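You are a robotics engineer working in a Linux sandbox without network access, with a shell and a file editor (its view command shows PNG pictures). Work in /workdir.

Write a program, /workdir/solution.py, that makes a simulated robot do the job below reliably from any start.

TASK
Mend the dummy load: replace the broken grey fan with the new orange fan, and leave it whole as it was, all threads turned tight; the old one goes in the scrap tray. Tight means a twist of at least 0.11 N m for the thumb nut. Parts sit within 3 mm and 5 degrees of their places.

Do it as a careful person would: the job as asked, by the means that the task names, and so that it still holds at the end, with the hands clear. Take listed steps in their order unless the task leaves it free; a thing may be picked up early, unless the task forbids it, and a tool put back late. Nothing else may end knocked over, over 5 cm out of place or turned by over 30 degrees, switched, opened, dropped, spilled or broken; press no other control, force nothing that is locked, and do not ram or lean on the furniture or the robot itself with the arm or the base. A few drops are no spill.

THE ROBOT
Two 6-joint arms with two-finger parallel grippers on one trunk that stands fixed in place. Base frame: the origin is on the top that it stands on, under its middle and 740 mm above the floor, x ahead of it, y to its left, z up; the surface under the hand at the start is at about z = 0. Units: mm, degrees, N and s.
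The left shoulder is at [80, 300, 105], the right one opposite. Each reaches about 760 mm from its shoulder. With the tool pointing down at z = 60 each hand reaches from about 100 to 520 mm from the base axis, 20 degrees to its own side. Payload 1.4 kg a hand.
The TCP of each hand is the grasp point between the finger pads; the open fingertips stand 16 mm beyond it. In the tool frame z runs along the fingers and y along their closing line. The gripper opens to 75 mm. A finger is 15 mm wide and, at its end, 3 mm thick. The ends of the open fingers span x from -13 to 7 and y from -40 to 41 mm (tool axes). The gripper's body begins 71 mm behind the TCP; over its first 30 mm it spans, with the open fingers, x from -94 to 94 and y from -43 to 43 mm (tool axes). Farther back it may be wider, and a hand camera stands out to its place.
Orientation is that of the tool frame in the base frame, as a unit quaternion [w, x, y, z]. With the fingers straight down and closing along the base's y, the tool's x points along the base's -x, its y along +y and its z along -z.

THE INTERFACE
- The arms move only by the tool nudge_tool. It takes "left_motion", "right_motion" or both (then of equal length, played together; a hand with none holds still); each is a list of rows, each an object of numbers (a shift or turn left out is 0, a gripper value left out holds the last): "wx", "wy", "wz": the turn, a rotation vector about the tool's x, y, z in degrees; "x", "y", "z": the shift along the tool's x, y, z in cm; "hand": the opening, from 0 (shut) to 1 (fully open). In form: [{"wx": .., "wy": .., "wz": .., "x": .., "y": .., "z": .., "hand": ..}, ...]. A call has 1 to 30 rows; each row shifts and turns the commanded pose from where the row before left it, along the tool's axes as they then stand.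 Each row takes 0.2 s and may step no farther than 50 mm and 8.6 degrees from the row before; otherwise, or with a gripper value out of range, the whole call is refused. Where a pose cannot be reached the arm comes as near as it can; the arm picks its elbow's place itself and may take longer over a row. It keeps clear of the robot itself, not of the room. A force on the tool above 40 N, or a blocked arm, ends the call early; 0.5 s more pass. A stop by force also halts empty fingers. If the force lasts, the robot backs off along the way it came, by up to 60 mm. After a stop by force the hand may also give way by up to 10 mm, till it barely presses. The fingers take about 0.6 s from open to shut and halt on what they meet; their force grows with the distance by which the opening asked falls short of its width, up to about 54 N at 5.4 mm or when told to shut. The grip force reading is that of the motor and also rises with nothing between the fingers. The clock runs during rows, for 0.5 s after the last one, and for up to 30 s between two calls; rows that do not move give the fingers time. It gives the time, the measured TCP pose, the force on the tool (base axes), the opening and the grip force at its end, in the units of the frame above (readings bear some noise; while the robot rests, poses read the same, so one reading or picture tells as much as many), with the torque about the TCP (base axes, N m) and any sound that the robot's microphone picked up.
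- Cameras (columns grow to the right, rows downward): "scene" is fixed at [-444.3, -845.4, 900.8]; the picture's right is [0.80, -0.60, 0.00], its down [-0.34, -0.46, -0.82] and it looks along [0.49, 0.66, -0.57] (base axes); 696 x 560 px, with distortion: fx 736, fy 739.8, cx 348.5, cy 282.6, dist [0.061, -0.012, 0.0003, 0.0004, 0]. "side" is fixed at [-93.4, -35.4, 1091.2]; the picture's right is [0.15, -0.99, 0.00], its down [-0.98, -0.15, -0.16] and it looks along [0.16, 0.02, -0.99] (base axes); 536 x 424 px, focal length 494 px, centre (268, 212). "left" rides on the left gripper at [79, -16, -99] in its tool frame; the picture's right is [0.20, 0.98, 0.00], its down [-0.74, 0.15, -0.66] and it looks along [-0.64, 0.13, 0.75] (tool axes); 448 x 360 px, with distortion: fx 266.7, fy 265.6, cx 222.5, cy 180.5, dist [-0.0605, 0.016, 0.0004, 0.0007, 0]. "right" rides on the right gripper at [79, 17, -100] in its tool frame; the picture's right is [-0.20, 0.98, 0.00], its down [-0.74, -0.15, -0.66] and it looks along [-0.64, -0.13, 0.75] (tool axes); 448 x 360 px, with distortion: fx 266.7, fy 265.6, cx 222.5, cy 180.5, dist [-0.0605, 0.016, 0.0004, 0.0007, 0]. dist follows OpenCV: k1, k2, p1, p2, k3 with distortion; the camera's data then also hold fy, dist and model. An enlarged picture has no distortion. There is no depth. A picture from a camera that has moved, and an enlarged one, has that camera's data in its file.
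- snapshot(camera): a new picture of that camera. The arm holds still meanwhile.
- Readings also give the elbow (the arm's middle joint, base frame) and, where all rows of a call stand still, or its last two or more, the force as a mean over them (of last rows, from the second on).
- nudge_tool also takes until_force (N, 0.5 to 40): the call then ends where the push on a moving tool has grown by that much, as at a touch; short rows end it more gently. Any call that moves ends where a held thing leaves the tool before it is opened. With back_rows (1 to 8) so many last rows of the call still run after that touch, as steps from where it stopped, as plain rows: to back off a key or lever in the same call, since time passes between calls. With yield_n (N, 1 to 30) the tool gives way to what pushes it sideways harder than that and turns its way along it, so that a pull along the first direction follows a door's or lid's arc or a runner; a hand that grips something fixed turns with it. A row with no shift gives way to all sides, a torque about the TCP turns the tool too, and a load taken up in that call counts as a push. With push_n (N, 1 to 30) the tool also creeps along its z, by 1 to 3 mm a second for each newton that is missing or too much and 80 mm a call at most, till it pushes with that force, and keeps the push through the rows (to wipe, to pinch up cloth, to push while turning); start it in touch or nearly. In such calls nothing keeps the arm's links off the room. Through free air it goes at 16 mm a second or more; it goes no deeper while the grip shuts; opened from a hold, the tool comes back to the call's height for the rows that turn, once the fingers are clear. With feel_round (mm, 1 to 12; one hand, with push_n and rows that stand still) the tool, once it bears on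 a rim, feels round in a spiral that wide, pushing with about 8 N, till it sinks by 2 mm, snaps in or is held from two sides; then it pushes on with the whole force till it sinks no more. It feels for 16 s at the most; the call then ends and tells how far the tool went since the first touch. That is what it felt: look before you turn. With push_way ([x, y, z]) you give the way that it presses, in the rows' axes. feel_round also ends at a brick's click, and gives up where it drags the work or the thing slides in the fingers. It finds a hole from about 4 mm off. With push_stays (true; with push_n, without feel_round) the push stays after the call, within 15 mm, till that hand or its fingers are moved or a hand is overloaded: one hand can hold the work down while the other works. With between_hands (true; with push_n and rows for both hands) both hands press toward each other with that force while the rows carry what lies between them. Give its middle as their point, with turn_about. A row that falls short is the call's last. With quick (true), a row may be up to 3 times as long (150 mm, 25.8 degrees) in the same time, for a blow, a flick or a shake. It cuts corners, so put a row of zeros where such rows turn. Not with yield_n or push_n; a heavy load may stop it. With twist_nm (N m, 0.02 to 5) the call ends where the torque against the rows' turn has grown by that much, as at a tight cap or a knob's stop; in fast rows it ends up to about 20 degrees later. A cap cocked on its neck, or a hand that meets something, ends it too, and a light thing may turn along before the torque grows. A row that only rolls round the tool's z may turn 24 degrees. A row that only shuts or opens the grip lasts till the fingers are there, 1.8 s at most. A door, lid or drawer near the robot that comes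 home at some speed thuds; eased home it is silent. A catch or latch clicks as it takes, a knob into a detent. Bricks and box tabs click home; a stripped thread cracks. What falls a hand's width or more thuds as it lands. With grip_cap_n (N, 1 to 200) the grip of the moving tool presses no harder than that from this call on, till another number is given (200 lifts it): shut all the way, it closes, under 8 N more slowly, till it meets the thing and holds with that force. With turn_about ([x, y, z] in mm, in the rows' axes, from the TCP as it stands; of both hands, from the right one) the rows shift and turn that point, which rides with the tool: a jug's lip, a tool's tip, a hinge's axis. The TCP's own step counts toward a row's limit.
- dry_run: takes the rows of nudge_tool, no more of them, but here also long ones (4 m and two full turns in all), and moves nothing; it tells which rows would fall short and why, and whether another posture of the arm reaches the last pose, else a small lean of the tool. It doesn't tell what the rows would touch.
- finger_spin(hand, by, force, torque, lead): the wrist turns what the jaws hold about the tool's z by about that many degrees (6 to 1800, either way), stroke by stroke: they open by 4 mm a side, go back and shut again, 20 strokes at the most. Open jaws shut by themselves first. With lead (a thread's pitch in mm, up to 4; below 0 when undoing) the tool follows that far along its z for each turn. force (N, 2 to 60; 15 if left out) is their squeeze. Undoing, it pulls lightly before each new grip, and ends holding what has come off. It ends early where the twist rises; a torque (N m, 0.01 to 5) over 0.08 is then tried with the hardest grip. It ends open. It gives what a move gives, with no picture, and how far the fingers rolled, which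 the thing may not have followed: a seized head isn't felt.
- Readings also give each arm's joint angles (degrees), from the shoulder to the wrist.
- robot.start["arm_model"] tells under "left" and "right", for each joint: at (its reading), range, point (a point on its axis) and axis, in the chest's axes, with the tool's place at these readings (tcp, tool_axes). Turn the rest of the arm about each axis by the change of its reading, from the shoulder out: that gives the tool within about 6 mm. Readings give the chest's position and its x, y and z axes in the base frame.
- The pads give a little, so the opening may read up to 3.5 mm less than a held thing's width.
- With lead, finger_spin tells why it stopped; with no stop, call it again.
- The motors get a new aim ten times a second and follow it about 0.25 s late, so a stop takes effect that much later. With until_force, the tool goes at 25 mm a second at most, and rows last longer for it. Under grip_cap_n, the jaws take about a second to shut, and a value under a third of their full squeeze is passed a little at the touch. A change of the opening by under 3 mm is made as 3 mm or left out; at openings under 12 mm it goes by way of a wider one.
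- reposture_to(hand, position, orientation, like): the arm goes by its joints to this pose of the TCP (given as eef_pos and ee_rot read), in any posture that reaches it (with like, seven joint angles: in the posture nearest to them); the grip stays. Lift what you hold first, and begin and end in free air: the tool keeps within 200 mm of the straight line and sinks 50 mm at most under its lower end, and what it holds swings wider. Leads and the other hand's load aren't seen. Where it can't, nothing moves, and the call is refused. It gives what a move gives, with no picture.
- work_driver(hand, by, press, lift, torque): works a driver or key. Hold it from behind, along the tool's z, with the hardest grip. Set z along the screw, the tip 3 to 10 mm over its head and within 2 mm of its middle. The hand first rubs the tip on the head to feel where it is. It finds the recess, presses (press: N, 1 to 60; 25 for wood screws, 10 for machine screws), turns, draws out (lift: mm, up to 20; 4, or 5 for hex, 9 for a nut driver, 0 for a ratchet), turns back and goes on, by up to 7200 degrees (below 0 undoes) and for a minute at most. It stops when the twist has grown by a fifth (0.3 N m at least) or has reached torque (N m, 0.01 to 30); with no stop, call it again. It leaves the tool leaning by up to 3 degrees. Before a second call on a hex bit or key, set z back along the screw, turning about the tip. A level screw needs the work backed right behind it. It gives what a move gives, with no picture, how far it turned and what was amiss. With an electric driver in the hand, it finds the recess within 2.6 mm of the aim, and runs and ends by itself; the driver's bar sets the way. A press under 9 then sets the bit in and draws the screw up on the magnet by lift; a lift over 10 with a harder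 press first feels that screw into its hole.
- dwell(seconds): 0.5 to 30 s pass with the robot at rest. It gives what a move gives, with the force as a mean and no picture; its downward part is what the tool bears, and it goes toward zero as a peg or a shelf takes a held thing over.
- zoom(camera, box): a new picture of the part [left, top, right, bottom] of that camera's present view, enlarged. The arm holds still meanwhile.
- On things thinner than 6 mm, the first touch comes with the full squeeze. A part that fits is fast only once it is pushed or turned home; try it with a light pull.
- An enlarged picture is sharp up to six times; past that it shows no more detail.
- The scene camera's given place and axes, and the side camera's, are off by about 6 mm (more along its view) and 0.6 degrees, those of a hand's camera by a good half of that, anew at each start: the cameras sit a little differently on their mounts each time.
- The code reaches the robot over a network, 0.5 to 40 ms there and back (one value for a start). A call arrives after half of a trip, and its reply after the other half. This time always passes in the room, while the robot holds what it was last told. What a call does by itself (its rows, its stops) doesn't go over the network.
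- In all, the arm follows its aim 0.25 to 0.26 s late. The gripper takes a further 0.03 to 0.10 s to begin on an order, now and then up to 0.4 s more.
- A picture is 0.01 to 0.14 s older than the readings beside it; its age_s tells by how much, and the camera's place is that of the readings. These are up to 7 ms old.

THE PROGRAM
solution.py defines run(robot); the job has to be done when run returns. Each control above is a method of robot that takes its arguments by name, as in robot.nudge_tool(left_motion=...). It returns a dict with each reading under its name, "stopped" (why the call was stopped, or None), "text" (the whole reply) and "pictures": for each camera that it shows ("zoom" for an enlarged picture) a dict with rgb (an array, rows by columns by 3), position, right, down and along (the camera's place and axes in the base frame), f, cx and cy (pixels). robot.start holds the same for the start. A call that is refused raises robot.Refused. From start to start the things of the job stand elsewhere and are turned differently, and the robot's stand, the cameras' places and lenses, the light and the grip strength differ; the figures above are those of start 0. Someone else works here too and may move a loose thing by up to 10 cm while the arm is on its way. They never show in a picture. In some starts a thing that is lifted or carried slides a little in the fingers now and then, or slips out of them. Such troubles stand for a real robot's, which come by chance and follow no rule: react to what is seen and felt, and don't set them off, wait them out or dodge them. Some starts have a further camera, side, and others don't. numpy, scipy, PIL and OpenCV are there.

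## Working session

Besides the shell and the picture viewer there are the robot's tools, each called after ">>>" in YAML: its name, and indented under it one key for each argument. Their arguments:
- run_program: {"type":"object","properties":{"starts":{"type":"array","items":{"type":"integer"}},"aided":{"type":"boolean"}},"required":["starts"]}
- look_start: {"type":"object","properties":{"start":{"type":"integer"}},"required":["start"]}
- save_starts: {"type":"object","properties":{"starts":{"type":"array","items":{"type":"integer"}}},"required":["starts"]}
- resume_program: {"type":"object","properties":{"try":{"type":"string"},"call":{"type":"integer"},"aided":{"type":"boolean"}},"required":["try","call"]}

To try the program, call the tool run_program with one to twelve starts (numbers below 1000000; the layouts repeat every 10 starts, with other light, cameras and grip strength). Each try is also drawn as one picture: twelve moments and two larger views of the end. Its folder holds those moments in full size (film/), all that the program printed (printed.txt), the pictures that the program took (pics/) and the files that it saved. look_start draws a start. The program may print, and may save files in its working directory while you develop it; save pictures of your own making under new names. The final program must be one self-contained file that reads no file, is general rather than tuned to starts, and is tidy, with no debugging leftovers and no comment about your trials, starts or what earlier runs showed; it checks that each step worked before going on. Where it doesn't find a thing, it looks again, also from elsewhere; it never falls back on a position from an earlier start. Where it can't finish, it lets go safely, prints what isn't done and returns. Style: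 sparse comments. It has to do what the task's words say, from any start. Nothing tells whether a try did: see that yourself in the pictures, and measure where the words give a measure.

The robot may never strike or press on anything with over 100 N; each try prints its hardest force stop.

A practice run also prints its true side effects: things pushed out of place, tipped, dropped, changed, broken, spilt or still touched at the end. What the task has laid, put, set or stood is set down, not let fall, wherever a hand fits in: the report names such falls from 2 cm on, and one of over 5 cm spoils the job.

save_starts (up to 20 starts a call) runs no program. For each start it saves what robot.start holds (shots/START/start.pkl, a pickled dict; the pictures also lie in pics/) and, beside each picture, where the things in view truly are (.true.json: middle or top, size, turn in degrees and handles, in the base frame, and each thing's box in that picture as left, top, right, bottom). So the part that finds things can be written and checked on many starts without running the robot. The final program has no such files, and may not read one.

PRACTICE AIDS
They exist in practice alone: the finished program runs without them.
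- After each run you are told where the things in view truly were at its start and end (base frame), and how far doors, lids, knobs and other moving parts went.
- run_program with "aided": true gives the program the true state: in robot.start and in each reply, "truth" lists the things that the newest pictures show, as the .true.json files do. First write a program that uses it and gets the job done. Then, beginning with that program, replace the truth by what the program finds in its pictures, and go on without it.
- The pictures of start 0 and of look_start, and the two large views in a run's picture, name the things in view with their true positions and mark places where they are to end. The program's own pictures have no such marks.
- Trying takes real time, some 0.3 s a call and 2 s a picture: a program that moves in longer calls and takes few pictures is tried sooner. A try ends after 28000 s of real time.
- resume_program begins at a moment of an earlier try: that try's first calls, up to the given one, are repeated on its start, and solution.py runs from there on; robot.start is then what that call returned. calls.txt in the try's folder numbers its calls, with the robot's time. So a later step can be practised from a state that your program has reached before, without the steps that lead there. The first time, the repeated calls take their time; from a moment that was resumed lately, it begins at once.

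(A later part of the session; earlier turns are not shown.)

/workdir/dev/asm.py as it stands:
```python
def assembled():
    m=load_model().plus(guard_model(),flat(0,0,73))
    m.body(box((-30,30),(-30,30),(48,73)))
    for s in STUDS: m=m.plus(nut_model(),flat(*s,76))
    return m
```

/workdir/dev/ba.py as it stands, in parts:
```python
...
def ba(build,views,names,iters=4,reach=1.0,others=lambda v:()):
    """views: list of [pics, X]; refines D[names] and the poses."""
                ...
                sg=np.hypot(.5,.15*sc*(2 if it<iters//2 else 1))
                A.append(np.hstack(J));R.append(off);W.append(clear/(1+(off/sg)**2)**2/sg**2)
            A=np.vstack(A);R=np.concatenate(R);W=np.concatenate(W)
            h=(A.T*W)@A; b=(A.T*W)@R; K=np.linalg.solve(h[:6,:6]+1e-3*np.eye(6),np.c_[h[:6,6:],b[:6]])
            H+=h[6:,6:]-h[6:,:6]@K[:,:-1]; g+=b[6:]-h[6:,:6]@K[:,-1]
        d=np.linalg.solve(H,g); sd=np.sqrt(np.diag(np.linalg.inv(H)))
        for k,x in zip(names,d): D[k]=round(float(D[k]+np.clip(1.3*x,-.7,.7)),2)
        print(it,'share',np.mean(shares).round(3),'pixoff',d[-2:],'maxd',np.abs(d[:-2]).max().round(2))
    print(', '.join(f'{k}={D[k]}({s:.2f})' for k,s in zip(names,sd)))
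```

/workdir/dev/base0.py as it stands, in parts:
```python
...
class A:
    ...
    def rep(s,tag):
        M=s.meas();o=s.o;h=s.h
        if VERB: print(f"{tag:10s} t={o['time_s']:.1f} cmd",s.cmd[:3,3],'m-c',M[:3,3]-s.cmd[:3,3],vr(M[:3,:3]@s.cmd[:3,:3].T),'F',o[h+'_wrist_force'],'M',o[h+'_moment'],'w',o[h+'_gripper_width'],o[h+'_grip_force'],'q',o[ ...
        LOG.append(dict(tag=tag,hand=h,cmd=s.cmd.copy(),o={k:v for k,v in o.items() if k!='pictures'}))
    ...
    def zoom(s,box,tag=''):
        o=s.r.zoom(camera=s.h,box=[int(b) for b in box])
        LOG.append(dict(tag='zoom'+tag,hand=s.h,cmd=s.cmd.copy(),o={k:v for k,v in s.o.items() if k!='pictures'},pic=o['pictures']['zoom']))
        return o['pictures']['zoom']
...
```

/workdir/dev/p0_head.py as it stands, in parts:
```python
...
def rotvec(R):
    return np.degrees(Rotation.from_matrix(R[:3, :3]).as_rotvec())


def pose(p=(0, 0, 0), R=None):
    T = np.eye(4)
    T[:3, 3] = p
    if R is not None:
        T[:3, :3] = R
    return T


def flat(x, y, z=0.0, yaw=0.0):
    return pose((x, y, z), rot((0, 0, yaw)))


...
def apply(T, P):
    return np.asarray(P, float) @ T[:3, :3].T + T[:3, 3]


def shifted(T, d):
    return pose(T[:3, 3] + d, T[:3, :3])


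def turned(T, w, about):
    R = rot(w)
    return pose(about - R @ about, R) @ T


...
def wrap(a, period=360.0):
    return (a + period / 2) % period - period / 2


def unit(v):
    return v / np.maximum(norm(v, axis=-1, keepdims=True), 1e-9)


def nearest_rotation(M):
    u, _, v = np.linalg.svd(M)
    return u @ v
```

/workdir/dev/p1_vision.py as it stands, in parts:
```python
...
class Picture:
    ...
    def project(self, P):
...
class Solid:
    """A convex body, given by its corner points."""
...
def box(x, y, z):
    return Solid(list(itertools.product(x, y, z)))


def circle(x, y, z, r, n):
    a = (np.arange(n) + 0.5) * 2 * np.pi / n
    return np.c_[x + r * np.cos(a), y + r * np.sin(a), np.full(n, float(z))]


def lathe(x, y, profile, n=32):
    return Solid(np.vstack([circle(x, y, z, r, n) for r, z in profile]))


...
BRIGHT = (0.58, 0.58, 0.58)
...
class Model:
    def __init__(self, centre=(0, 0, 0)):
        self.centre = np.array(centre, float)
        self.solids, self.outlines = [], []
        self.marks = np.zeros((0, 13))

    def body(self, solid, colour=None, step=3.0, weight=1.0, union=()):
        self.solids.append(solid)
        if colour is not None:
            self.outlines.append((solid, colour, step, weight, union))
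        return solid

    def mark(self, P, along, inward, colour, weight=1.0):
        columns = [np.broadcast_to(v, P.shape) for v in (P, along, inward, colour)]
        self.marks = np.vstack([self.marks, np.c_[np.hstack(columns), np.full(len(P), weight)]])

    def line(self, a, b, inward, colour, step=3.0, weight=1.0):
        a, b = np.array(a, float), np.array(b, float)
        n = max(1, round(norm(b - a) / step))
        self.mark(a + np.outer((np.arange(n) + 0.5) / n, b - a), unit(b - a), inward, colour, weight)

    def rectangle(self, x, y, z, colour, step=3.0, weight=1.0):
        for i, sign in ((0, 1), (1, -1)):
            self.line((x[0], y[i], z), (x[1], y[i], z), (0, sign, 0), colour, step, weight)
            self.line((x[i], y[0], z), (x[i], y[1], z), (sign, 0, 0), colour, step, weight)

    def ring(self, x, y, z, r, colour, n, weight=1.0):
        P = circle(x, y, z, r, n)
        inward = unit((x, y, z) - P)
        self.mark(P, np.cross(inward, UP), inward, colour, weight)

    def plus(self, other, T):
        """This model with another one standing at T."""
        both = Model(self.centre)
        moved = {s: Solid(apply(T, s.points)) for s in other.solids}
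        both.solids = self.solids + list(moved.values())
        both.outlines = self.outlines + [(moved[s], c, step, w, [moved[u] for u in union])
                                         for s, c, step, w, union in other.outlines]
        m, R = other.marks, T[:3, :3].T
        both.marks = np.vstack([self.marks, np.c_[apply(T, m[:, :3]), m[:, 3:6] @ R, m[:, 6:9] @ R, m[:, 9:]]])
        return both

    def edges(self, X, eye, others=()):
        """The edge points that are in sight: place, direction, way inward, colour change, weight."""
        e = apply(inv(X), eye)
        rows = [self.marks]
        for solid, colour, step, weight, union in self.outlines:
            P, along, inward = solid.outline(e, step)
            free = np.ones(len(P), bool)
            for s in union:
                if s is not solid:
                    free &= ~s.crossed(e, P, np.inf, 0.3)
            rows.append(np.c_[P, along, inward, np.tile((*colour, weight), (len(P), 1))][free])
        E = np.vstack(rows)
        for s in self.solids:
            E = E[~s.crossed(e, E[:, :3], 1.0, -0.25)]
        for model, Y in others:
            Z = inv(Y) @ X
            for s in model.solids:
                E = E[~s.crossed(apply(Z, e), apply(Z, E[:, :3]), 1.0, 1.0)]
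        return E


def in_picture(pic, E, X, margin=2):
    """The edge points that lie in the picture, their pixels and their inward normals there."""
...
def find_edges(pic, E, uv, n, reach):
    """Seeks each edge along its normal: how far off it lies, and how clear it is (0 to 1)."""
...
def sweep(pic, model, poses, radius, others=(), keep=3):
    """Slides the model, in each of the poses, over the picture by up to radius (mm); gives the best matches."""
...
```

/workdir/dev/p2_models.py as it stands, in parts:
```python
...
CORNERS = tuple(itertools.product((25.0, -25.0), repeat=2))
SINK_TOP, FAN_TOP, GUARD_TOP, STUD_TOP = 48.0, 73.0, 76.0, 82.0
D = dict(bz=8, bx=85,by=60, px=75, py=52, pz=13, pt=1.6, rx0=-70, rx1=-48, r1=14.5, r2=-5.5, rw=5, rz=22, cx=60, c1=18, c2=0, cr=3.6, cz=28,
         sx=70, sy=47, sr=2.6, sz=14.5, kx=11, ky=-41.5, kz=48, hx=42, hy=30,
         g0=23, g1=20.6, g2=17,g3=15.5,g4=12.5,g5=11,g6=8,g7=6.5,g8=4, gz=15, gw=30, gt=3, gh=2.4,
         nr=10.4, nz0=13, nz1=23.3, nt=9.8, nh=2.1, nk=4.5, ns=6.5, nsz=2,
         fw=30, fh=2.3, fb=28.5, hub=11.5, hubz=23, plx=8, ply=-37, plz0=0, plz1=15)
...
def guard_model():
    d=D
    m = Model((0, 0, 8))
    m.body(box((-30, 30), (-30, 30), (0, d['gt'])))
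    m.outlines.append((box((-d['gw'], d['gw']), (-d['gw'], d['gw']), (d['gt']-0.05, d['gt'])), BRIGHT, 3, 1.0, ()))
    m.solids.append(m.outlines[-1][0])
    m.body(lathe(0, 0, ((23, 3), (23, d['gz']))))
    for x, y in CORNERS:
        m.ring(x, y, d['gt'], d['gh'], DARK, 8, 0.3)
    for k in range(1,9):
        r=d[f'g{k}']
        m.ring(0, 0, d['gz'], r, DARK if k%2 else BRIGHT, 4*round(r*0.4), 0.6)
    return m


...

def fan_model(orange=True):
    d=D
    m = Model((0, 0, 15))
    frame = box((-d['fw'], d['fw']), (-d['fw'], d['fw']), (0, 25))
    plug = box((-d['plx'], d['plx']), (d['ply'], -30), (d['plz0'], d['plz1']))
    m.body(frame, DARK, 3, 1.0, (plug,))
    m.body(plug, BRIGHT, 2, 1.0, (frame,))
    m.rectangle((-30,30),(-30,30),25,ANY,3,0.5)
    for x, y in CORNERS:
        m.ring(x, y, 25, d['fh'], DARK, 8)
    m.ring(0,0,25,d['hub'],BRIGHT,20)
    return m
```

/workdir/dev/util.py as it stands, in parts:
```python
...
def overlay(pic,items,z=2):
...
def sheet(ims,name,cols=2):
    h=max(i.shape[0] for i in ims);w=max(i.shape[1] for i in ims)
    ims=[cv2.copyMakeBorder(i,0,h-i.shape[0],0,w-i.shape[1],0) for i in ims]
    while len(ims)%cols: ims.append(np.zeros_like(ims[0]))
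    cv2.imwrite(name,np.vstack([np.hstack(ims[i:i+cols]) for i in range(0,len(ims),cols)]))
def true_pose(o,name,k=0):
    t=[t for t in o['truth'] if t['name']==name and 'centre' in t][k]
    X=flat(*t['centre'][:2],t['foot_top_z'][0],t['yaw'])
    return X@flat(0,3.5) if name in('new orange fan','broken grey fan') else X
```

```bash
cd /workdir; python3 - <<'E'
import re
p='dev/p1_vision.py'; s=open(p).read()
s=s.replace("self.marks = np.zeros((0, 13))","self.marks = np.zeros((0, 16))")
s=s.replace('''    def mark(self, P, along, inward, colour, weight=1.0):
        columns = [np.broadcast_to(v, P.shape) for v in (P, along, inward, colour)]
        self.marks = np.vstack([self.marks, np.c_[np.hstack(columns), np.full(len(P), weight)]])

    def line(self, a, b, inward, colour, step=3.0, weight=1.0):
        a, b = np.array(a, float), np.array(b, float)
        n = max(1, round(norm(b - a) / step))
        self.mark(a + np.outer((np.arange(n) + 0.5) / n, b - a), unit(b - a), inward, colour, weight)

    def rectangle(self, x, y, z, colour, step=3.0, weight=1.0):
        for i, sign in ((0, 1), (1, -1)):
            self.line((x[0], y[i], z), (x[1], y[i], z), (0, sign, 0), colour, step, weight)
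            self.line((x[i], y[0], z), (x[i], y[1], z), (sign, 0, 0), colour, step, weight)

    def ring(self, x, y, z, r, colour, n, weight=1.0):
        P = circle(x, y, z, r, n)
        inward = unit((x, y, z) - P)
        self.mark(P, np.cross(inward, UP), inward, colour, weight)
''','''    def mark(self, P, along, inward, colour, weight=1.0, wall=0):
        """wall: 1 or -1 where a wall below the edge faces inward or outward; the edge counts while that is hidden."""
        columns = [np.broadcast_to(v, P.shape) for v in (P, along, inward, colour)]
        self.marks = np.vstack([self.marks, np.c_[np.hstack(columns), np.full(len(P), weight), wall * columns[2]]])

    def line(self, a, b, inward, colour, step=3.0, weight=1.0, wall=0):
        a, b = np.array(a, float), np.array(b, float)
        n = max(1, round(norm(b - a) / step))
        self.mark(a + np.outer((np.arange(n) + 0.5) / n, b - a), unit(b - a), inward, colour, weight, wall)

    def rectangle(self, x, y, z, colour, step=3.0, weight=1.0, wall=0):
        for i, sign in ((0, 1), (1, -1)):
            self.line((x[0], y[i], z), (x[1], y[i], z), (0, sign, 0), colour, step, weight, wall)
            self.line((x[i], y[0], z), (x[i], y[1], z), (sign, 0, 0), colour, step, weight, wall)

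    def ring(self, x, y, z, r, colour, n, weight=1.0, wall=0):
        P = circle(x, y, z, r, n)
        inward = unit((x, y, z) - P)
        self.mark(P, np.cross(inward, UP), inward, colour, weight, wall)
''')
s=s.replace("np.c_[apply(T, m[:, :3]), m[:, 3:6] @ R, m[:, 6:9] @ R, m[:, 9:]]])","np.c_[apply(T, m[:, :3]), m[:, 3:6] @ R, m[:, 6:9] @ R, m[:, 9:13],\n                                                 m[:, 13:] @ R]])")
s=s.replace("rows = [self.marks]","rows = [self.marks[np.sum(self.marks[:, 13:] * unit(e - self.marks[:, :3]), 1) < 0.05, :13]]")
open(p,'w').write(s)
p='dev/p2_models.py'; s=open(p).read()
s=s.replace("g1=20.6, g2=17,g3=15.5,g4=12.5,g5=11,g6=8,g7=6.5,g8=4,","g1=21, g2=18.6,g3=16.8,g4=14.1,g5=12.3,g6=9.6,g7=7.8,g8=5,")
s=s.replace("4*round(r*0.4), 0.6)","4*(9-k)+4, 0.8, 1 if k%2 else -1)")
s=s.replace("""    m.outlines.append((box((-d['gw'], d['gw']), (-d['gw'], d['gw']), (d['gt']-0.05, d['gt'])), BRIGHT, 3, 1.0, ()))
    m.solids.append(m.outlines[-1][0])
""","")
s=s.replace("m.body(box((-30, 30), (-30, 30), (0, d['gt'])))","m.body(box((-d['gw'], d['gw']), (-d['gw'], d['gw']), (0, d['gt'])),BRIGHT)")
s=s.replace("nr=10.4","nr=10.1").replace("nt=9.8","nt=9.5")
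open(p,'w').write(s)
E
cat dev/asm.py dev/ba.py > dev/t2.py; cat >> dev/t2.py <<'E'
logs={d:[l for l in pickle.load(open(d+'/log.pkl','rb')) if 'pic' in l] for d in ('runs/006_start1','runs/006_start6')}
views=[[[Picture(logs[d][i]['pic']),Picture(logs[d][i+1]['pic'])],X] for d,i,X in pickle.load(open('dev/resL.pkl','rb'))]
ba(assembled,views,'bz bx by py pz pt rx0 rx1 r1 r2 rw rz cx c1 c2 cr cz sx sy sr sz g1 g2 g3 g4 g5 g6 g7 g8 gz gw gh nr nz0 nz1 nt nh nk ns nsz'.split(),6)
M=assembled(); sheet([overlay(views[k][0][1],[(M,views[k][1])]) for k in (7,9)],'v/a.png')
pickle.dump([v[1] for v in views],open('dev/resL2.pkl','wb'))
E
time dev/mk dev/t2.py
```

```text
0 share 0.829 pixoff [-0.01  0.14] maxd 0.86
1 share 0.874 pixoff [0.   0.13] maxd 0.34
2 share 0.877 pixoff [0.   0.13] maxd 0.43
3 share 0.878 pixoff [0.   0.12] maxd 0.08
4 share 0.877 pixoff [0.   0.12] maxd 0.03
5 share 0.877 pixoff [0.   0.12] maxd 0.45
bz=7.5(0.09), bx=84.87(0.04), by=59.91(0.03), py=51.95(0.02), pz=13.43(0.06), pt=0.62(0.34), rx0=-69.88(0.05), rx1=-48.32(0.05), r1=14.05(0.04), r2=-6.0(0.04), rw=4.41(0.03), rz=22.8(0.13), cx=60.03(0.04), c1=18.01(0.05), c2=0.03(0.06), cr=3.51(0.03), cz=27.65(0.11), sx=70.08(0.05), sy=47.08(0.04), sr=2.44(0.03), sz=14.87(0.12), g1=20.98(0.02), g2=18.65(0.02), g3=16.76(0.02), g4=14.19(0.02), g5=12.28(0.02), g6=9.72(0.03), g7=7.79(0.03), g8=4.93(0.03), gz=15.01(0.04), gw=30.15(0.01), gh=2.35(0.02), nr=10.11(0.01), nz0=14.37(0.08), nz1=22.98(0.04), nt=9.4(0.04), nh=2.1(0.01), nk=4.5(1.41), ns=6.23(0.02), nsz=3.95(0.79)
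real	0m22.865s
user	0m28.227s
sys	0m2.124s
```

```bash
cd /workdir; cat > solution.py <<'E'
import numpy as np
def proj(p,X):
    d=np.array(X,float)-p['position']
    z=d@p['along']
    return p['cx']+p['f']*(d@p['right'])/z, p['cy']+p['f']*(d@p['down'])/z, z
def run(robot):
    s=robot.start
    for cam in ('side','scene'):
        p=s['pictures'][cam]
        for r,dx,dz in ((60,15,30),(130,20,60)):
            u,v,z=proj(p,np.array(s['left_eef_pos'])+[dx,0,dz]); h=r*p['f']/z
            robot.zoom(camera=cam,box=[int(u-h),int(max(v-h,0)),int(u+h),int(v+h)])
E
```

```text
(no output)
```

>>> run_program:
  starts: [3]
  aided: true

```text
start 3: the program ran to its end; ended at 0 s after 4 calls; force stops 0; side effects: none; picture: runs/007_start3/film.png
truly, at the start (base frame, mm): dummy load middle [342.0, 303.0, 41.0], turned -79.0 degrees; new orange fan middle [135.0, 28.0, 13.0], turned 62.0 degrees; white fan guard middle [342.0, 303.0, 81.0], turned -79.0 degrees; thumb nut middle [313.0, 322.0, 88.0], turned -79.0 degrees; thumb nut middle [372.0, 283.0, 88.0], turned -79.0 degrees; broken grey fan middle [339.0, 302.0, 61.0], turned -79.0 degrees; scrap tray top [436.0, 555.0, 4.0], turned -111.0 degrees; fan leaflet middle [534.0, 117.0, 133.0], turned -124.0 degrees; scrap tray middle [436.0, 555.0, 14.0], turned -111.0 degrees
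truly, at the end (base frame, mm): dummy load middle [342.0, 303.0, 41.0], turned -79.0 degrees; new orange fan middle [135.0, 28.0, 13.0], turned 62.0 degrees; white fan guard middle [342.0, 303.0, 81.0], turned -79.0 degrees; thumb nut middle [313.0, 322.0, 88.0], turned -79.0 degrees; thumb nut middle [372.0, 283.0, 88.0], turned -79.0 degrees; broken grey fan middle [339.0, 302.0, 61.0], turned -79.0 degrees; scrap tray top [436.0, 555.0, 4.0], turned -111.0 degrees; fan leaflet middle [534.0, 117.0, 133.0], turned -124.0 degrees; scrap tray middle [436.0, 555.0, 14.0], turned -111.0 degrees
```

```bash
cd /workdir; cat > dev/t.py <<'E'
ims=[]
s=pickle.load(open('shots/3/start.pkl','rb')); c=np.array(s['left_eef_pos'])
for i in (1,2,3):
    d=json.load(open(f'runs/007_start3/pics/00{i}_zoom.json')); im=cv2.imread(f'runs/007_start3/pics/00{i}_zoom.png'); d['rgb']=im; p=Picture(d)
    im=np.clip(im*1.6,0,255).astype(np.uint8)
    for x in range(-20,81,20):
        for z in (-16,0,20,40,60,80):
            cv2.circle(im,tuple(p.project(c+[x,38,z]).round().astype(int)),2,(0,0,255) if x else (0,255,255),-1)
    ims.append(im)
sheet(ims,'v/a.png',3)
E
dev/mk dev/t.py
```

```text
(no output)
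```

View /workdir/v/a.png

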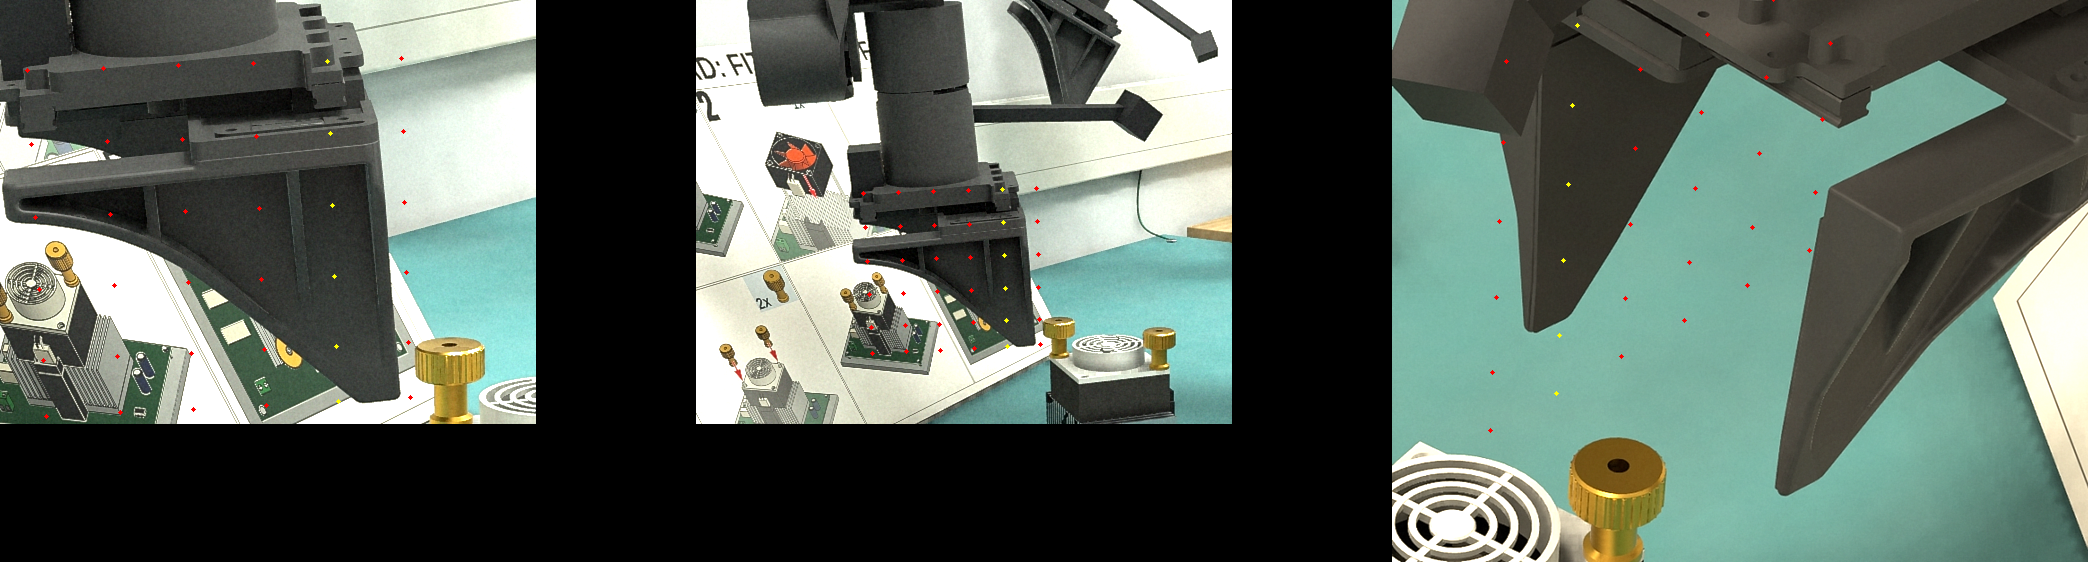

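```bash
cd /workdir; cat >> dev/p2_models.py <<'E'

D.update(xf0=6.5,xb0=-4,t0=2.4,zt=16,i0=0.2, za=14.5,xfa=7,xba=-6,ta=3,z1=-8,xf1=7,xb1=-24,t1=7,xf2=7,xb2=-50,t2=23,i2=1.5,z2=-42,tb1=7,tb2=23,i1=0,ib2=1.5)
def fingers_model(width):
    d=D
    m = Model()
    for s in (1, -1):
        def level(z, front, back, inner, outer, outer_back=None, inner_back=None):
            return [(x, s * (width / 2 + y), z) for x, y in ((front,inner),(front,outer),(back,inner if inner_back is None else inner_back),(back,outer if outer_back is None else outer_back))]
        l0=level(d['zt'],d['xf0'],d['xb0'],d['i0'],d['t0'])
        la=level(d['za'],d['xfa'],d['xba'],0,d['ta'])
        l1=level(d['z1'],d['xf1'],d['xb1'],d['i1'],d['t1'],d['tb1'],0)
        l2=level(d['z2'],d['xf2'],d['xb2'],d['i2'],d['t2'],d['tb2'],d['ib2'])
        l3=level(-66,7,-95,1,26)
        pieces=[Solid(l0+la+l1),Solid(l1+l2),Solid(l2+l3)]
        m.body(pieces[0],DARK,1.0,1.0,pieces); m.body(pieces[1],DARK,2.0,0.7,pieces); m.body(pieces[2])
    return m

E
cat > dev/t.py <<'E'
from scipy.spatial import cKDTree
def rpose(o,h):
    q=o[h+'_ee_rot']; return pose(o[h+'_eef_pos'],Rotation.from_quat([q[1],q[2],q[3],q[0]]).as_matrix())
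MOUNT={}
views=[]
for d in ('runs/006_start1','runs/006_start6'):
    L=[l for l in pickle.load(open(d+'/log.pkl','rb')) if 'pic' in l]
    for h in ('left','right'):
        v=[(Picture(l['pic']),l['o'][h+'_gripper_width'],rpose(l['o'],h)) for l in L if l['hand']==h and l['tag'] in('picf','zoomf') and l['o'][h+'_gripper_width']>10]
        views.append([h,v,np.eye(4)])
for i in range(20):
    s=pickle.load(open(f'shots/{i}/start.pkl','rb'))
    for h in ('left','right'): views.append([h,[(Picture(s['pictures'][h]),75.0,rpose(s,h))],np.eye(4)])
for h in ('left','right'):
    Ms=np.array([inv(T)@p.T for hh,v,_ in views if hh==h for p,w,T in v]); MOUNT[h]=pose(Ms[:,:3,3].mean(0),nearest_rotation(Ms[:,:3,:3].mean(0)))
    print(h,MOUNT[h][:3,3],Ms[:,:3,3].std(0),rotvec(MOUNT[h]))
for h,v,_ in views:
    for p,w,T in v: p.T=MOUNT[h]
SP=np.array([2.5]*3+[.3]*3)
M=fingers_model(75)
for v in views:
    p=[p for p,w,T in v[1] if w>70][0]
    v[2]=max((fit([p],M,X,SP,(4,3,2,1),prior=np.eye(4)) for X in sweep(p,M,[np.eye(4)],10)),key=lambda f:f.share).X
names='xf0 xb0 t0 i0 za xfa xba ta z1 xf1 xb1 t1 xf2 xb2 t2 i2 i1 ib2'.split(); D0=dict(D)
for it in range(10):
    n=len(names); H=np.eye(n)*0.3; g=0.3*np.array([D0[k]-D[k] for k in names]); cache={}; back=[]; sh=[]
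    for v in views:
        X=v[2]; A=[];R=[];W=[]
        for pic,w,_ in v[1]:
            if w not in cache:
                Ms=[]
                for k in names: D[k]+=0.04; Ms.append(fingers_model(w)); D[k]-=0.04
                cache[w]=fingers_model(w),Ms
            M,Ms=cache[w]
            E,uv,nn=in_picture(pic,M.edges(X,pic.eye),X); sc=pic.f[0]/125
            off,clear=find_edges(pic,E,uv,nn,max(1.5,(2.5 if it<5 else 1.2)*sc))
            P=apply(X,E[:,:3]); G=np.stack([np.sum((pic.project(P+0.1*d)-uv)*nn,1)*10 for d in np.eye(3)],1)
            J=[G,np.radians(np.cross(P-X[:3,3],G))]
            for m in Ms:
                e=m.edges(X,pic.eye); dist,i=cKDTree(e[:,:3]).query(E[:,:3]); dd=np.sum((pic.project(apply(X,e[i,:3]))-uv)*nn,1)/0.04
                J.append(np.where(dist<0.4,np.clip(dd,-1.5*sc,1.5*sc),0)[:,None])
            sg=np.hypot(.5,.15*sc*(5 if it<5 else 1)); sh.append(np.mean(np.abs(off)<.6))
            A.append(np.hstack(J));R.append(off);W.append(0.3*clear/(1+(off/sg)**2)**2/sg**2)
        A=np.vstack(A);R=np.concatenate(R);W=np.concatenate(W)
        h=(A.T*W)@A; b=(A.T*W)@R; h[:6,:6]+=np.diag(1/SP**2); b[:6]+=gap(X,np.eye(4))/SP**2
        K=np.linalg.solve(h[:6,:6],np.c_[h[:6,6:],b[:6]]); back.append(K)
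        H+=h[6:,6:]-h[6:,:6]@K[:,:-1]; g+=b[6:]-h[6:,:6]@K[:,-1]
    d=np.clip(np.linalg.solve(H,g),-1.5,1.5)
    for k,x in zip(names,d): D[k]=round(float(D[k]+x),2)
    for v,K in zip(views,back):
        e=K[:,-1]-K[:,:-1]@d; v[2]=shifted(turned(v[2],e[3:],v[2][:3,3]),e[:3])
    print(it,np.mean(sh).round(3),np.abs(d).max().round(2))
print(', '.join(f'{k}={D[k]}' for k in names))
for h in ('left','right'):
    G=np.array([gap(np.eye(4),v[2]) for v in views if v[0]==h]); print(h,G.mean(0),G.std(0))
for v in views[:4]: print(gap(np.eye(4),v[2]))
for k in (6,7,16,17): print(gap(np.eye(4),views[k][2]))
sheet([overlay(views[k][1][j][0],[(fingers_model(views[k][1][j][1]),views[k][2])]) for k,j in ((2,1),(3,2))],'v/a.png')
E
time dev/mk dev/t.py
```

```text
left [ 79.03 -16.36 -98.73] [0.21 0.2  0.19] [-34.34 -28.    74.71]
right [  78.94   16.41 -100.31] [0.44 0.64 0.2 ] [-29.52 -36.23  96.82]
0 0.725 1.5
1 0.728 1.5
2 0.795 1.5
3 0.827 1.5
4 0.871 0.82
5 0.905 0.92
6 0.915 0.5
7 0.915 0.09
8 0.916 0.25
9 0.916 0.25
xf0=5.91, xb0=-4.04, t0=2.65, i0=0.04, za=13.28, xfa=6.39, xba=-7.86, ta=3.03, z1=-10.91, xf1=6.39, xb1=-26.44, t1=7.28, xf2=6.9, xb2=-56.86, t2=19.69, i2=1.5, i1=0.0, ib2=2.79
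left [-0.13 -0.74 -0.93 -0.    0.03  0.07] [2.95 2.22 3.09 0.14 0.13 0.1 ]
right [-0.7   0.14 -1.43  0.02  0.   -0.07] [3.13 2.24 3.45 0.17 0.17 0.13]
[-3.48  1.61  3.17  0.19 -0.05 -0.01]
[-2.75 -2.04  0.1   0.01  0.1  -0.18]
[ 2.37 -2.15 -2.36 -0.06  0.08  0.06]
[-2.55  1.14  1.74 -0.03  0.41 -0.21]
[-3.58  1.6   2.92  0.16 -0.08 -0.02]
[-2.85 -2.    0.01 -0.01  0.12 -0.11]
[ 2.26 -2.13 -2.48 -0.03  0.06  0.07]
[-2.68  1.16  1.66 -0.04  0.32 -0.15]
real	0m18.895s
user	0m18.586s
sys	0m0.413s
```

View /workdir/v/a.png

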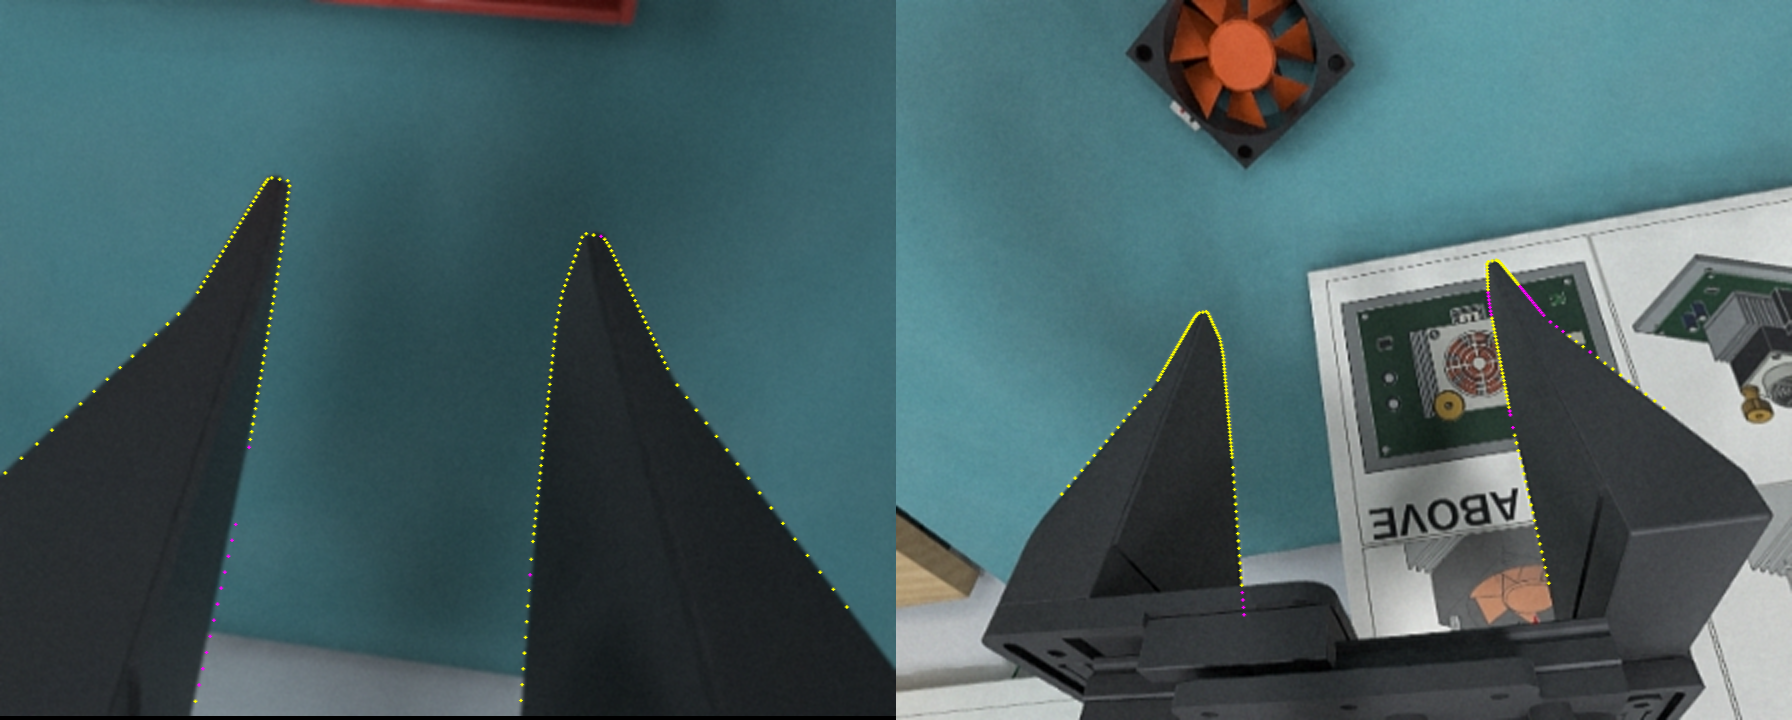

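```bash
cd /workdir; python3 - <<'E'
p='dev/p2_models.py'; s=open(p).read()
i=s.index('D = dict('); 
s=s[:i]+'''D = dict(fw=30, fh=2.3, fb=28.5, hub=11.5, hubz=23, plx=8, ply=-37, plz0=0, plz1=15)


def load_model():
    m = Model((0, 0, 60))
    m.body(box((-85, 85), (-60, 60), (0, 7.5)))
    m.rectangle((-84.9, 84.9), (-59.9, 59.9), 7.5, (0.9, 0, 0.3), 6, 0.3)
    m.body(box((-75, 75), (-52, 52), (12.5, 13.5)), GREENER, 4)
    for y in (14, -6):
        m.body(box((-69.9, -48.2), (y - 4.45, y + 4.45), (13.5, 22.7)), BRIGHT, 4, 0.5)
    for y in (18, 0):
        m.body(lathe(60, y, ((5, 13.5), (5, 27.6)), 12))
        m.ring(60, y, 27.6, 3.5, BRIGHT, 8, 0.5)
    for x, y in itertools.product((-70, 70), (-47, 47)):
        m.ring(x, y, 14.9, 2.45, BRIGHT, 6, 0.5)
    m.body(box((-42, 42), (-30, 30), (13.5, SINK_TOP)))
    m.body(box((-11, 11), (-41.5, -30), (13.5, 48)))
    return m


def guard_model():
    m = Model((0, 0, 8))
    m.body(box((-30.1, 30.1), (-30.1, 30.1), (0, 3)), BRIGHT)
    m.body(lathe(0, 0, ((23, 3), (23, 15))))
    for x, y in CORNERS:
        m.ring(x, y, 3, 2.35, DARK, 8, 0.3)
    for inner, outer, n in ((5.0, 7.8, 12), (9.7, 12.3, 20), (14.2, 16.8, 28), (18.65, 21.0, 36)):
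        m.ring(0, 0, 15, inner, BRIGHT, n - 4, 0.8, -1)
        m.ring(0, 0, 15, outer, DARK, n, 0.8, 1)
    return m


def nut_model():
    m = Model((0, 0, 18))
    pieces = [lathe(0, 0, ((9.4, 14.3), (10.1, 15), (10.1, 23), (9.4, 24)), 48),
              lathe(0, 0, ((4.5, 2), (4.5, 14.3))), lathe(0, 0, ((6.2, 0), (6.2, 3.5), (4.5, 5.5)))]
    for s in pieces:
        m.body(s, WARM, 1.5, 1.0, pieces)
    m.ring(0, 0, 24, 2.1, DARK, 12)
    return m


'''+s[s.index('def fan_model'):s.index('D.update(')]+'''
def fingers_model(width):
    # z, front x, back x, inner y at the front and at the back, outer y
    levels = ((16, 5.9, -4, 0, 0, 2.65), (13.3, 6.4, -7.9, 0, 0, 3.0), (-10.9, 6.4, -26.4, 0, 0, 7.3),
              (-42, 6.9, -56.9, 1.5, 2.8, 19.7), (-66, 7, -95, 1.5, 3, 26))
    m = Model()
    for side in (1, -1):
        rings = [[(x, side * (width / 2 + y), z) for x, y in ((front, a), (front, out), (back, b), (back, out))]
                 for z, front, back, a, b, out in levels]
        pieces = [Solid(rings[0] + rings[1] + rings[2]), Solid(rings[2] + rings[3]), Solid(rings[3] + rings[4])]
        m.body(pieces[0], DARK, 1.0, 1.0, pieces)
        m.body(pieces[1], DARK, 2.0, 0.7, pieces)
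        m.body(pieces[2])
    return m

'''
open(p,'w').write(s)
E
cat > dev/p3_chain.py <<'E'

# ---------------------------------------------------------------- arms

JOINTS = [0, 1, 3, 4, 5, 6]


class Chain:
    def __init__(self, model, chest):
        self.at = np.array(model["at"])[JOINTS]
        self.limits = np.array(model["range"])[JOINTS]
        self.points = np.array(model["point"])[JOINTS] + chest
        self.axes = unit(np.array(model["axis"])[JOINTS])
        self.tool = pose(np.array(model["tcp"]) + chest, nearest_rotation(np.array(model["tool_axes"]).T))
        self.base = self.points[0, :2]

    def state(self, q):
        """The tool's pose and its Jacobian (per degree)."""
        T, axes, points = np.eye(4), np.zeros((6, 3)), np.zeros((6, 3))
        for i in range(6):
            axes[i], points[i] = T[:3, :3] @ self.axes[i], apply(T, self.points[i])
            T = T @ turned(np.eye(4), self.axes[i] * (q[i] - self.at[i]), self.points[i])
        T = T @ self.tool
        return T, np.vstack([np.radians(np.cross(axes, T[:3, 3] - points)).T, axes.T])

    def forward(self, q):
        return self.state(q)[0]

    def bearing(self, p):
        return np.degrees(np.arctan2(p[1] - self.base[1], p[0] - self.base[0]))

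    def solve(self, T, q=None):
        """Joint angles for the pose, whatever the limits; None if the arm is too short."""
        if q is None:
            bearing = self.bearing(T[:3, 3])
            roll = wrap(np.degrees(np.arctan2(-T[1, 0], -T[0, 0])) - bearing)
            q = (bearing * self.axes[0, 2], 15, 90, 75, 90, roll * np.sign(self.axes[5, 2]))
        q = np.array(q, float)
        for _ in range(25):
            F, J = self.state(q)
            e = gap(F, T)
            if np.abs(e).max() < 0.005:
                return q
            d = np.linalg.solve(J.T @ J + 1e-4 * np.eye(6), J.T @ e)
            q += d * min(1, 25 / np.abs(d).max())
        return None

    def slack(self, q):
        """Degrees left to the nearest joint limit."""
        return -90.0 if q is None else min((q - self.limits[:, 0]).min(), (self.limits[:, 1] - q).min())

E
cat >> dev/util.py <<'E'
def rpose(o,h):
    q=o[h+'_ee_rot']; return pose(o[h+'_eef_pos'],Rotation.from_quat([q[1],q[2],q[3],q[0]]).as_matrix())
def calib(s,h):
    p=Picture(s['pictures'][h]); p.T=inv(rpose(s,h))@p.T; M=fingers_model(75)
    f=max((fit([p],M,X,[3]*3+[.3]*3,(4,3,2,1),prior=np.eye(4)) for X in sweep(p,M,[np.eye(4)],10)),key=lambda f:f.share)
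    return inv(f.X)@p.T
E
cat > dev/t.py <<'E'
logs={d:[l for l in pickle.load(open(d+'/log.pkl','rb')) if 'pic' in l] for d in ('runs/006_start1','runs/006_start6')}
for (d,i,_),X in zip(pickle.load(open('dev/resL.pkl','rb')),pickle.load(open('dev/resL2.pkl','rb'))):
    l=logs[d][i]; h=l['hand']; s=pickle.load(open(f"shots/{d.split('start')[1]}/start.pkl",'rb'))
    C=Chain(s['arm_model'][h],np.array(s['chest position'])); mount=calib(s,h)
    Tt=true_pose(l['o'],'dummy load')@inv(X)@Picture(l['pic']).T@inv(mount)
    R=rpose(l['o'],h); q=C.solve(R); print(h,q,gap(R,Tt),C.solve(Tt)-q, C.solve(l['cmd'])-q)
E
dev/mk dev/t.py
```

```text
left [63.95  5.76 90.66 83.2  89.41  0.35] [-0.75 -0.41 -0.08  0.16 -0.92  1.11] [ 0.51 -0.23  0.22 -0.25  0.92  1.62] [ 0.34  0.8  -1.01  0.58  0.58 -0.4 ]
left [56.63  3.2  95.68 81.77 89.48 51.24] [-1.43 -0.24 -0.17  0.52 -1.    0.63] [ 0.86 -0.3   0.19  0.    1.11  1.5 ] [-0.14 -1.12  1.1  -0.63  0.51  0.92]
left [ 54.76  -4.97 103.44  81.69  89.79  99.79] [-0.88 -0.11 -0.    0.49 -0.78  0.67] [ 0.82 -0.22  0.05  0.14  0.92  1.5 ] [-0.2  -0.77  0.9  -0.28  0.2   0.43]
left [ 71.71   3.28  95.72  81.53  89.67 -51.68] [-1.13  0.51  0.05  0.19 -0.79  0.96] [ 0.56 -0.12  0.22 -0.16  0.8   1.53] [ 0.37 -1.22  1.08 -0.39  0.33 -0.58]
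left [ 73.68  -4.83 103.2   81.48  89.61 -99.9 ] [-0.87  0.58  0.28  0.31 -0.75  0.92] [0.72 0.06 0.02 0.02 0.81 1.64] [ 0.31 -0.94  1.16 -0.08  0.39 -0.45]
left [64.67  5.72 97.96 77.22 89.7  -0.84] [-1.76 -0.06  0.12  0.28 -0.91  0.63] [ 0.74 -0.26  0.24 -0.1   0.92  1.38] [-0.38  0.37 -0.48 -0.79  0.29  0.79]
right [68.35 15.61 78.73 85.5  89.56  0.36] [-4.89  3.16 -5.11  0.38  0.57 -0.85] [ 0.52 -0.07  1.25 -1.34 -0.67  1.38] [ 0.17  0.93 -1.13  0.36  0.44 -0.33]
right [ 74.85  12.55  85.34  82.84  89.51 -52.7 ] [-5.62  1.37 -6.12 -0.18  0.69 -0.75] [ 0.63  0.28  1.02 -0.96 -0.64  1.37] [ 0.43 -0.93  0.73 -0.52  0.49 -0.52]
right [  76.71    4.89   94.07   82.06   89.64 -101.13] [-5.71  0.61 -6.   -0.16  0.79 -0.76] [ 0.71  0.18  1.04 -0.91 -0.77  1.45] [ 0.06 -1.33  1.18 -0.87  0.37 -0.59]
right [62.08 12.78 85.13 82.91 89.57 52.67] [-5.79  3.31 -3.69  0.28  0.41 -0.37] [ 0.88 -0.14  1.08 -1.02 -0.51  1.25] [-0.31 -1.14  0.92 -0.6   0.43  0.61]
right [ 60.29   4.63  94.36  81.78  89.55 100.99] [-4.81  2.95 -2.88  0.28  0.36 -0.31] [ 0.86 -0.12  0.87 -0.83 -0.47  1.16] [-0.04 -1.04  0.86 -0.59  0.45  0.77]
right [68.3  14.81 86.47 78.87 89.62  0.47] [-4.37  1.31 -4.8   0.15  0.56 -0.79] [ 0.38 -0.08  1.21 -1.08 -0.58  1.17] [ 0.22  0.96 -0.57 -0.54  0.38 -0.44]
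```

```bash
cd /workdir; cat dev/ba.py > dev/t.py; cat >> dev/t.py <<'E'
s=pickle.load(open("shots/1/start.pkl",'rb')); C=Chain(s['arm_model']['left'],np.array(s['chest position']))
A=[];B=[]
for d in ('runs/006_start1','runs/006_start6'):
  for l in pickle.load(open(d+'/log.pkl','rb')):
    if l['tag'][0]=='j':
        q=C.solve(rpose(l['o'],'left')); J=C.state(q)[1]; F=np.array(l['o']['left_wrist_force']);M=np.array(l['o']['left_moment'])
        A.append(np.radians(C.solve(l['cmd'])-q)); B.append(-(np.degrees(J[:3]).T@F/1000+J[3:].T@M))
A=np.array(A);B=np.array(B)
for j in range(6):
    k,c=np.polyfit(A[:,j],B[:,j],1); print(j,round(k,1),round(c,3),np.std(B[:,j]-k*A[:,j]).round(3))
views=[]; M=fan_model(); ims=[]
for d in ('runs/006_start1','runs/006_start6'):
    L=[l for l in pickle.load(open(d+'/log.pkl','rb')) if 'pic' in l]
    for i,l in enumerate(L):
        if l['tag']!='picF': continue
        p=Picture(l['pic']); z=Picture(L[i+1]['pic']); X0=true_pose(l['o'],'new orange fan')
        fs=[fit([z],M,X,[20]*3+[3]*3,(4,3,2,1.5,1)) for X in sweep(z,M,[X0@flat(0,0,0,a) for a in (-4,0,4)],20)]
        f=max(fs,key=lambda f:f.share); print(np.array([f.share for f in fs]),gap(X0,f.X)); views.append([[p,z],f.X])
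ba(fan_model,views,'fh hub plx ply plz0 plz1'.split(),4,1.5)
M=fan_model(); sheet([overlay(views[k][0][1],[(M,views[k][1])]) for k in (1,6)],'v/a.png')
E
dev/mk dev/t.py
```

```text
Traceback (most recent call last):
  File "/tmp/run_1532.py", line 562, in <module>
    if l['tag'][0]=='j':
       ~~~~~~~~^^^
IndexError: string index out of range
```

View /workdir/v/a.png

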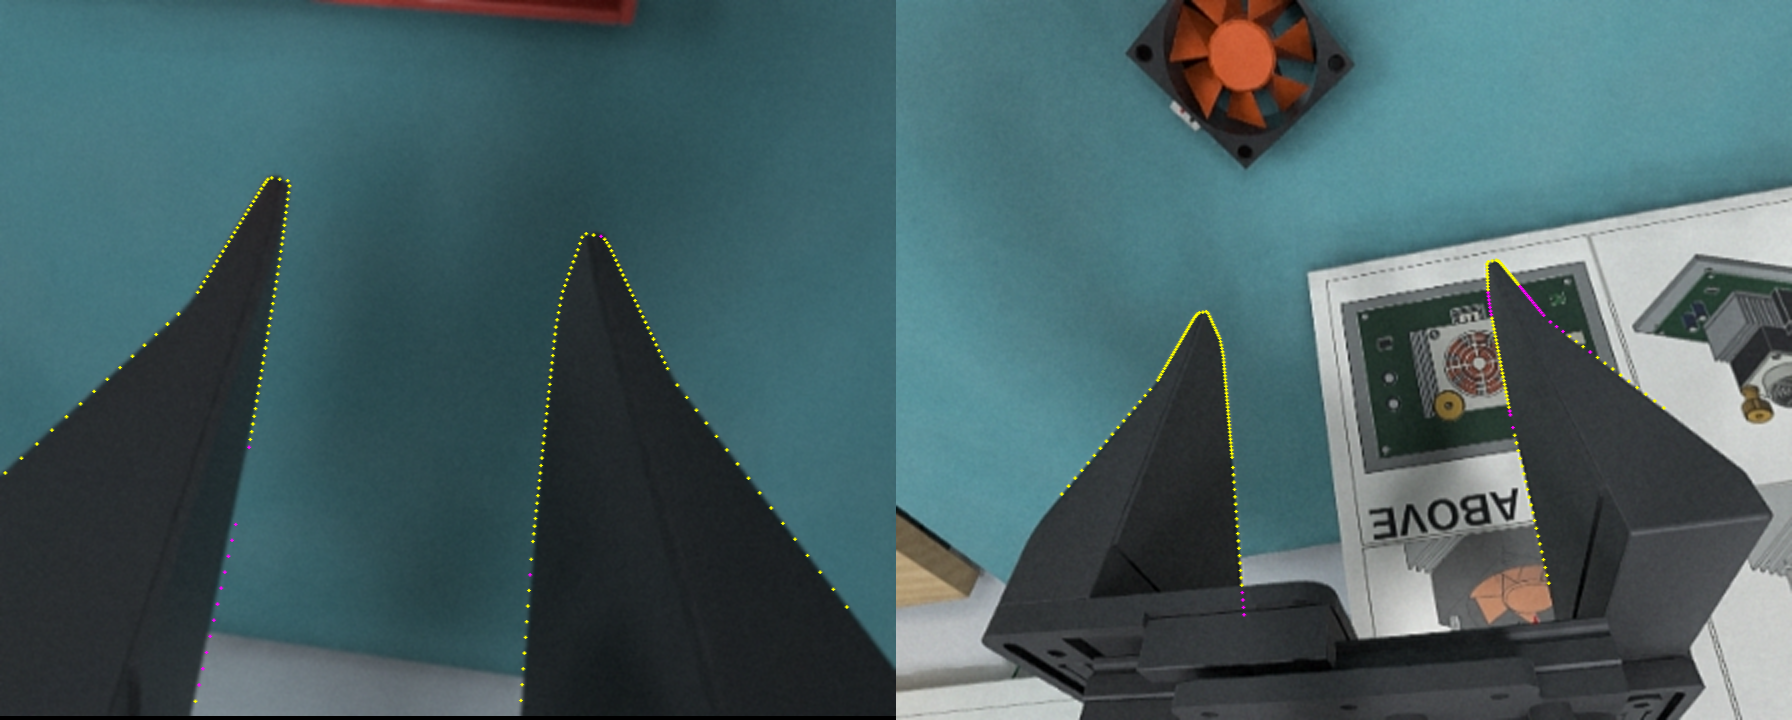

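```bash
cd /workdir; sed -i "s/l\['tag'\]\[0\]=='j'/l['tag'][:1]=='j'/" dev/t.py; dev/mk dev/t.py
```

```text
0 12.1 0.016 0.126
1 7.6 0.022 0.168
2 28.2 -0.121 0.234
3 3.2 -0.042 0.216
4 2.5 -0.016 0.094
5 1.3 -0.001 0.033
[0.65 0.65 0.19] [ 9.88 -0.54  0.77 -0.01 -1.85  3.71]
[0.74 0.59 0.21] [ 9.58  0.36  0.71 -0.93  0.17  4.07]
[0.8  0.79 0.44] [ 6.9   5.    1.22 -0.86 -0.09  4.16]
[0.75 0.26 0.29] [ 6.5  -6.43  0.06 -0.89  0.66  3.75]
[0.83 0.83 0.34] [-1.16 -5.45 -1.96 -1.39  2.01  1.4 ]
[0.82 0.82 0.33] [ 0.52 -4.36 -2.07 -1.45  2.04  1.28]
[0.72 0.33 0.28] [-0.24 -2.72 -1.17 -2.17  1.45  1.66]
[0.4  0.34 0.22] [ 0.07 -4.34 -3.44 -0.26 -0.07  2.36]
0 share 0.722 pixoff [0.04 0.02] maxd 0.69
1 share 0.739 pixoff [0.04 0.02] maxd 0.36
2 share 0.752 pixoff [0.04 0.02] maxd 0.36
3 share 0.752 pixoff [0.04 0.02] maxd 0.03
fh=2.32(0.02), hub=11.41(0.04), plx=6.75(0.05), ply=-36.92(0.04), plz0=0.19(0.22), plz1=14.91(0.12)
```

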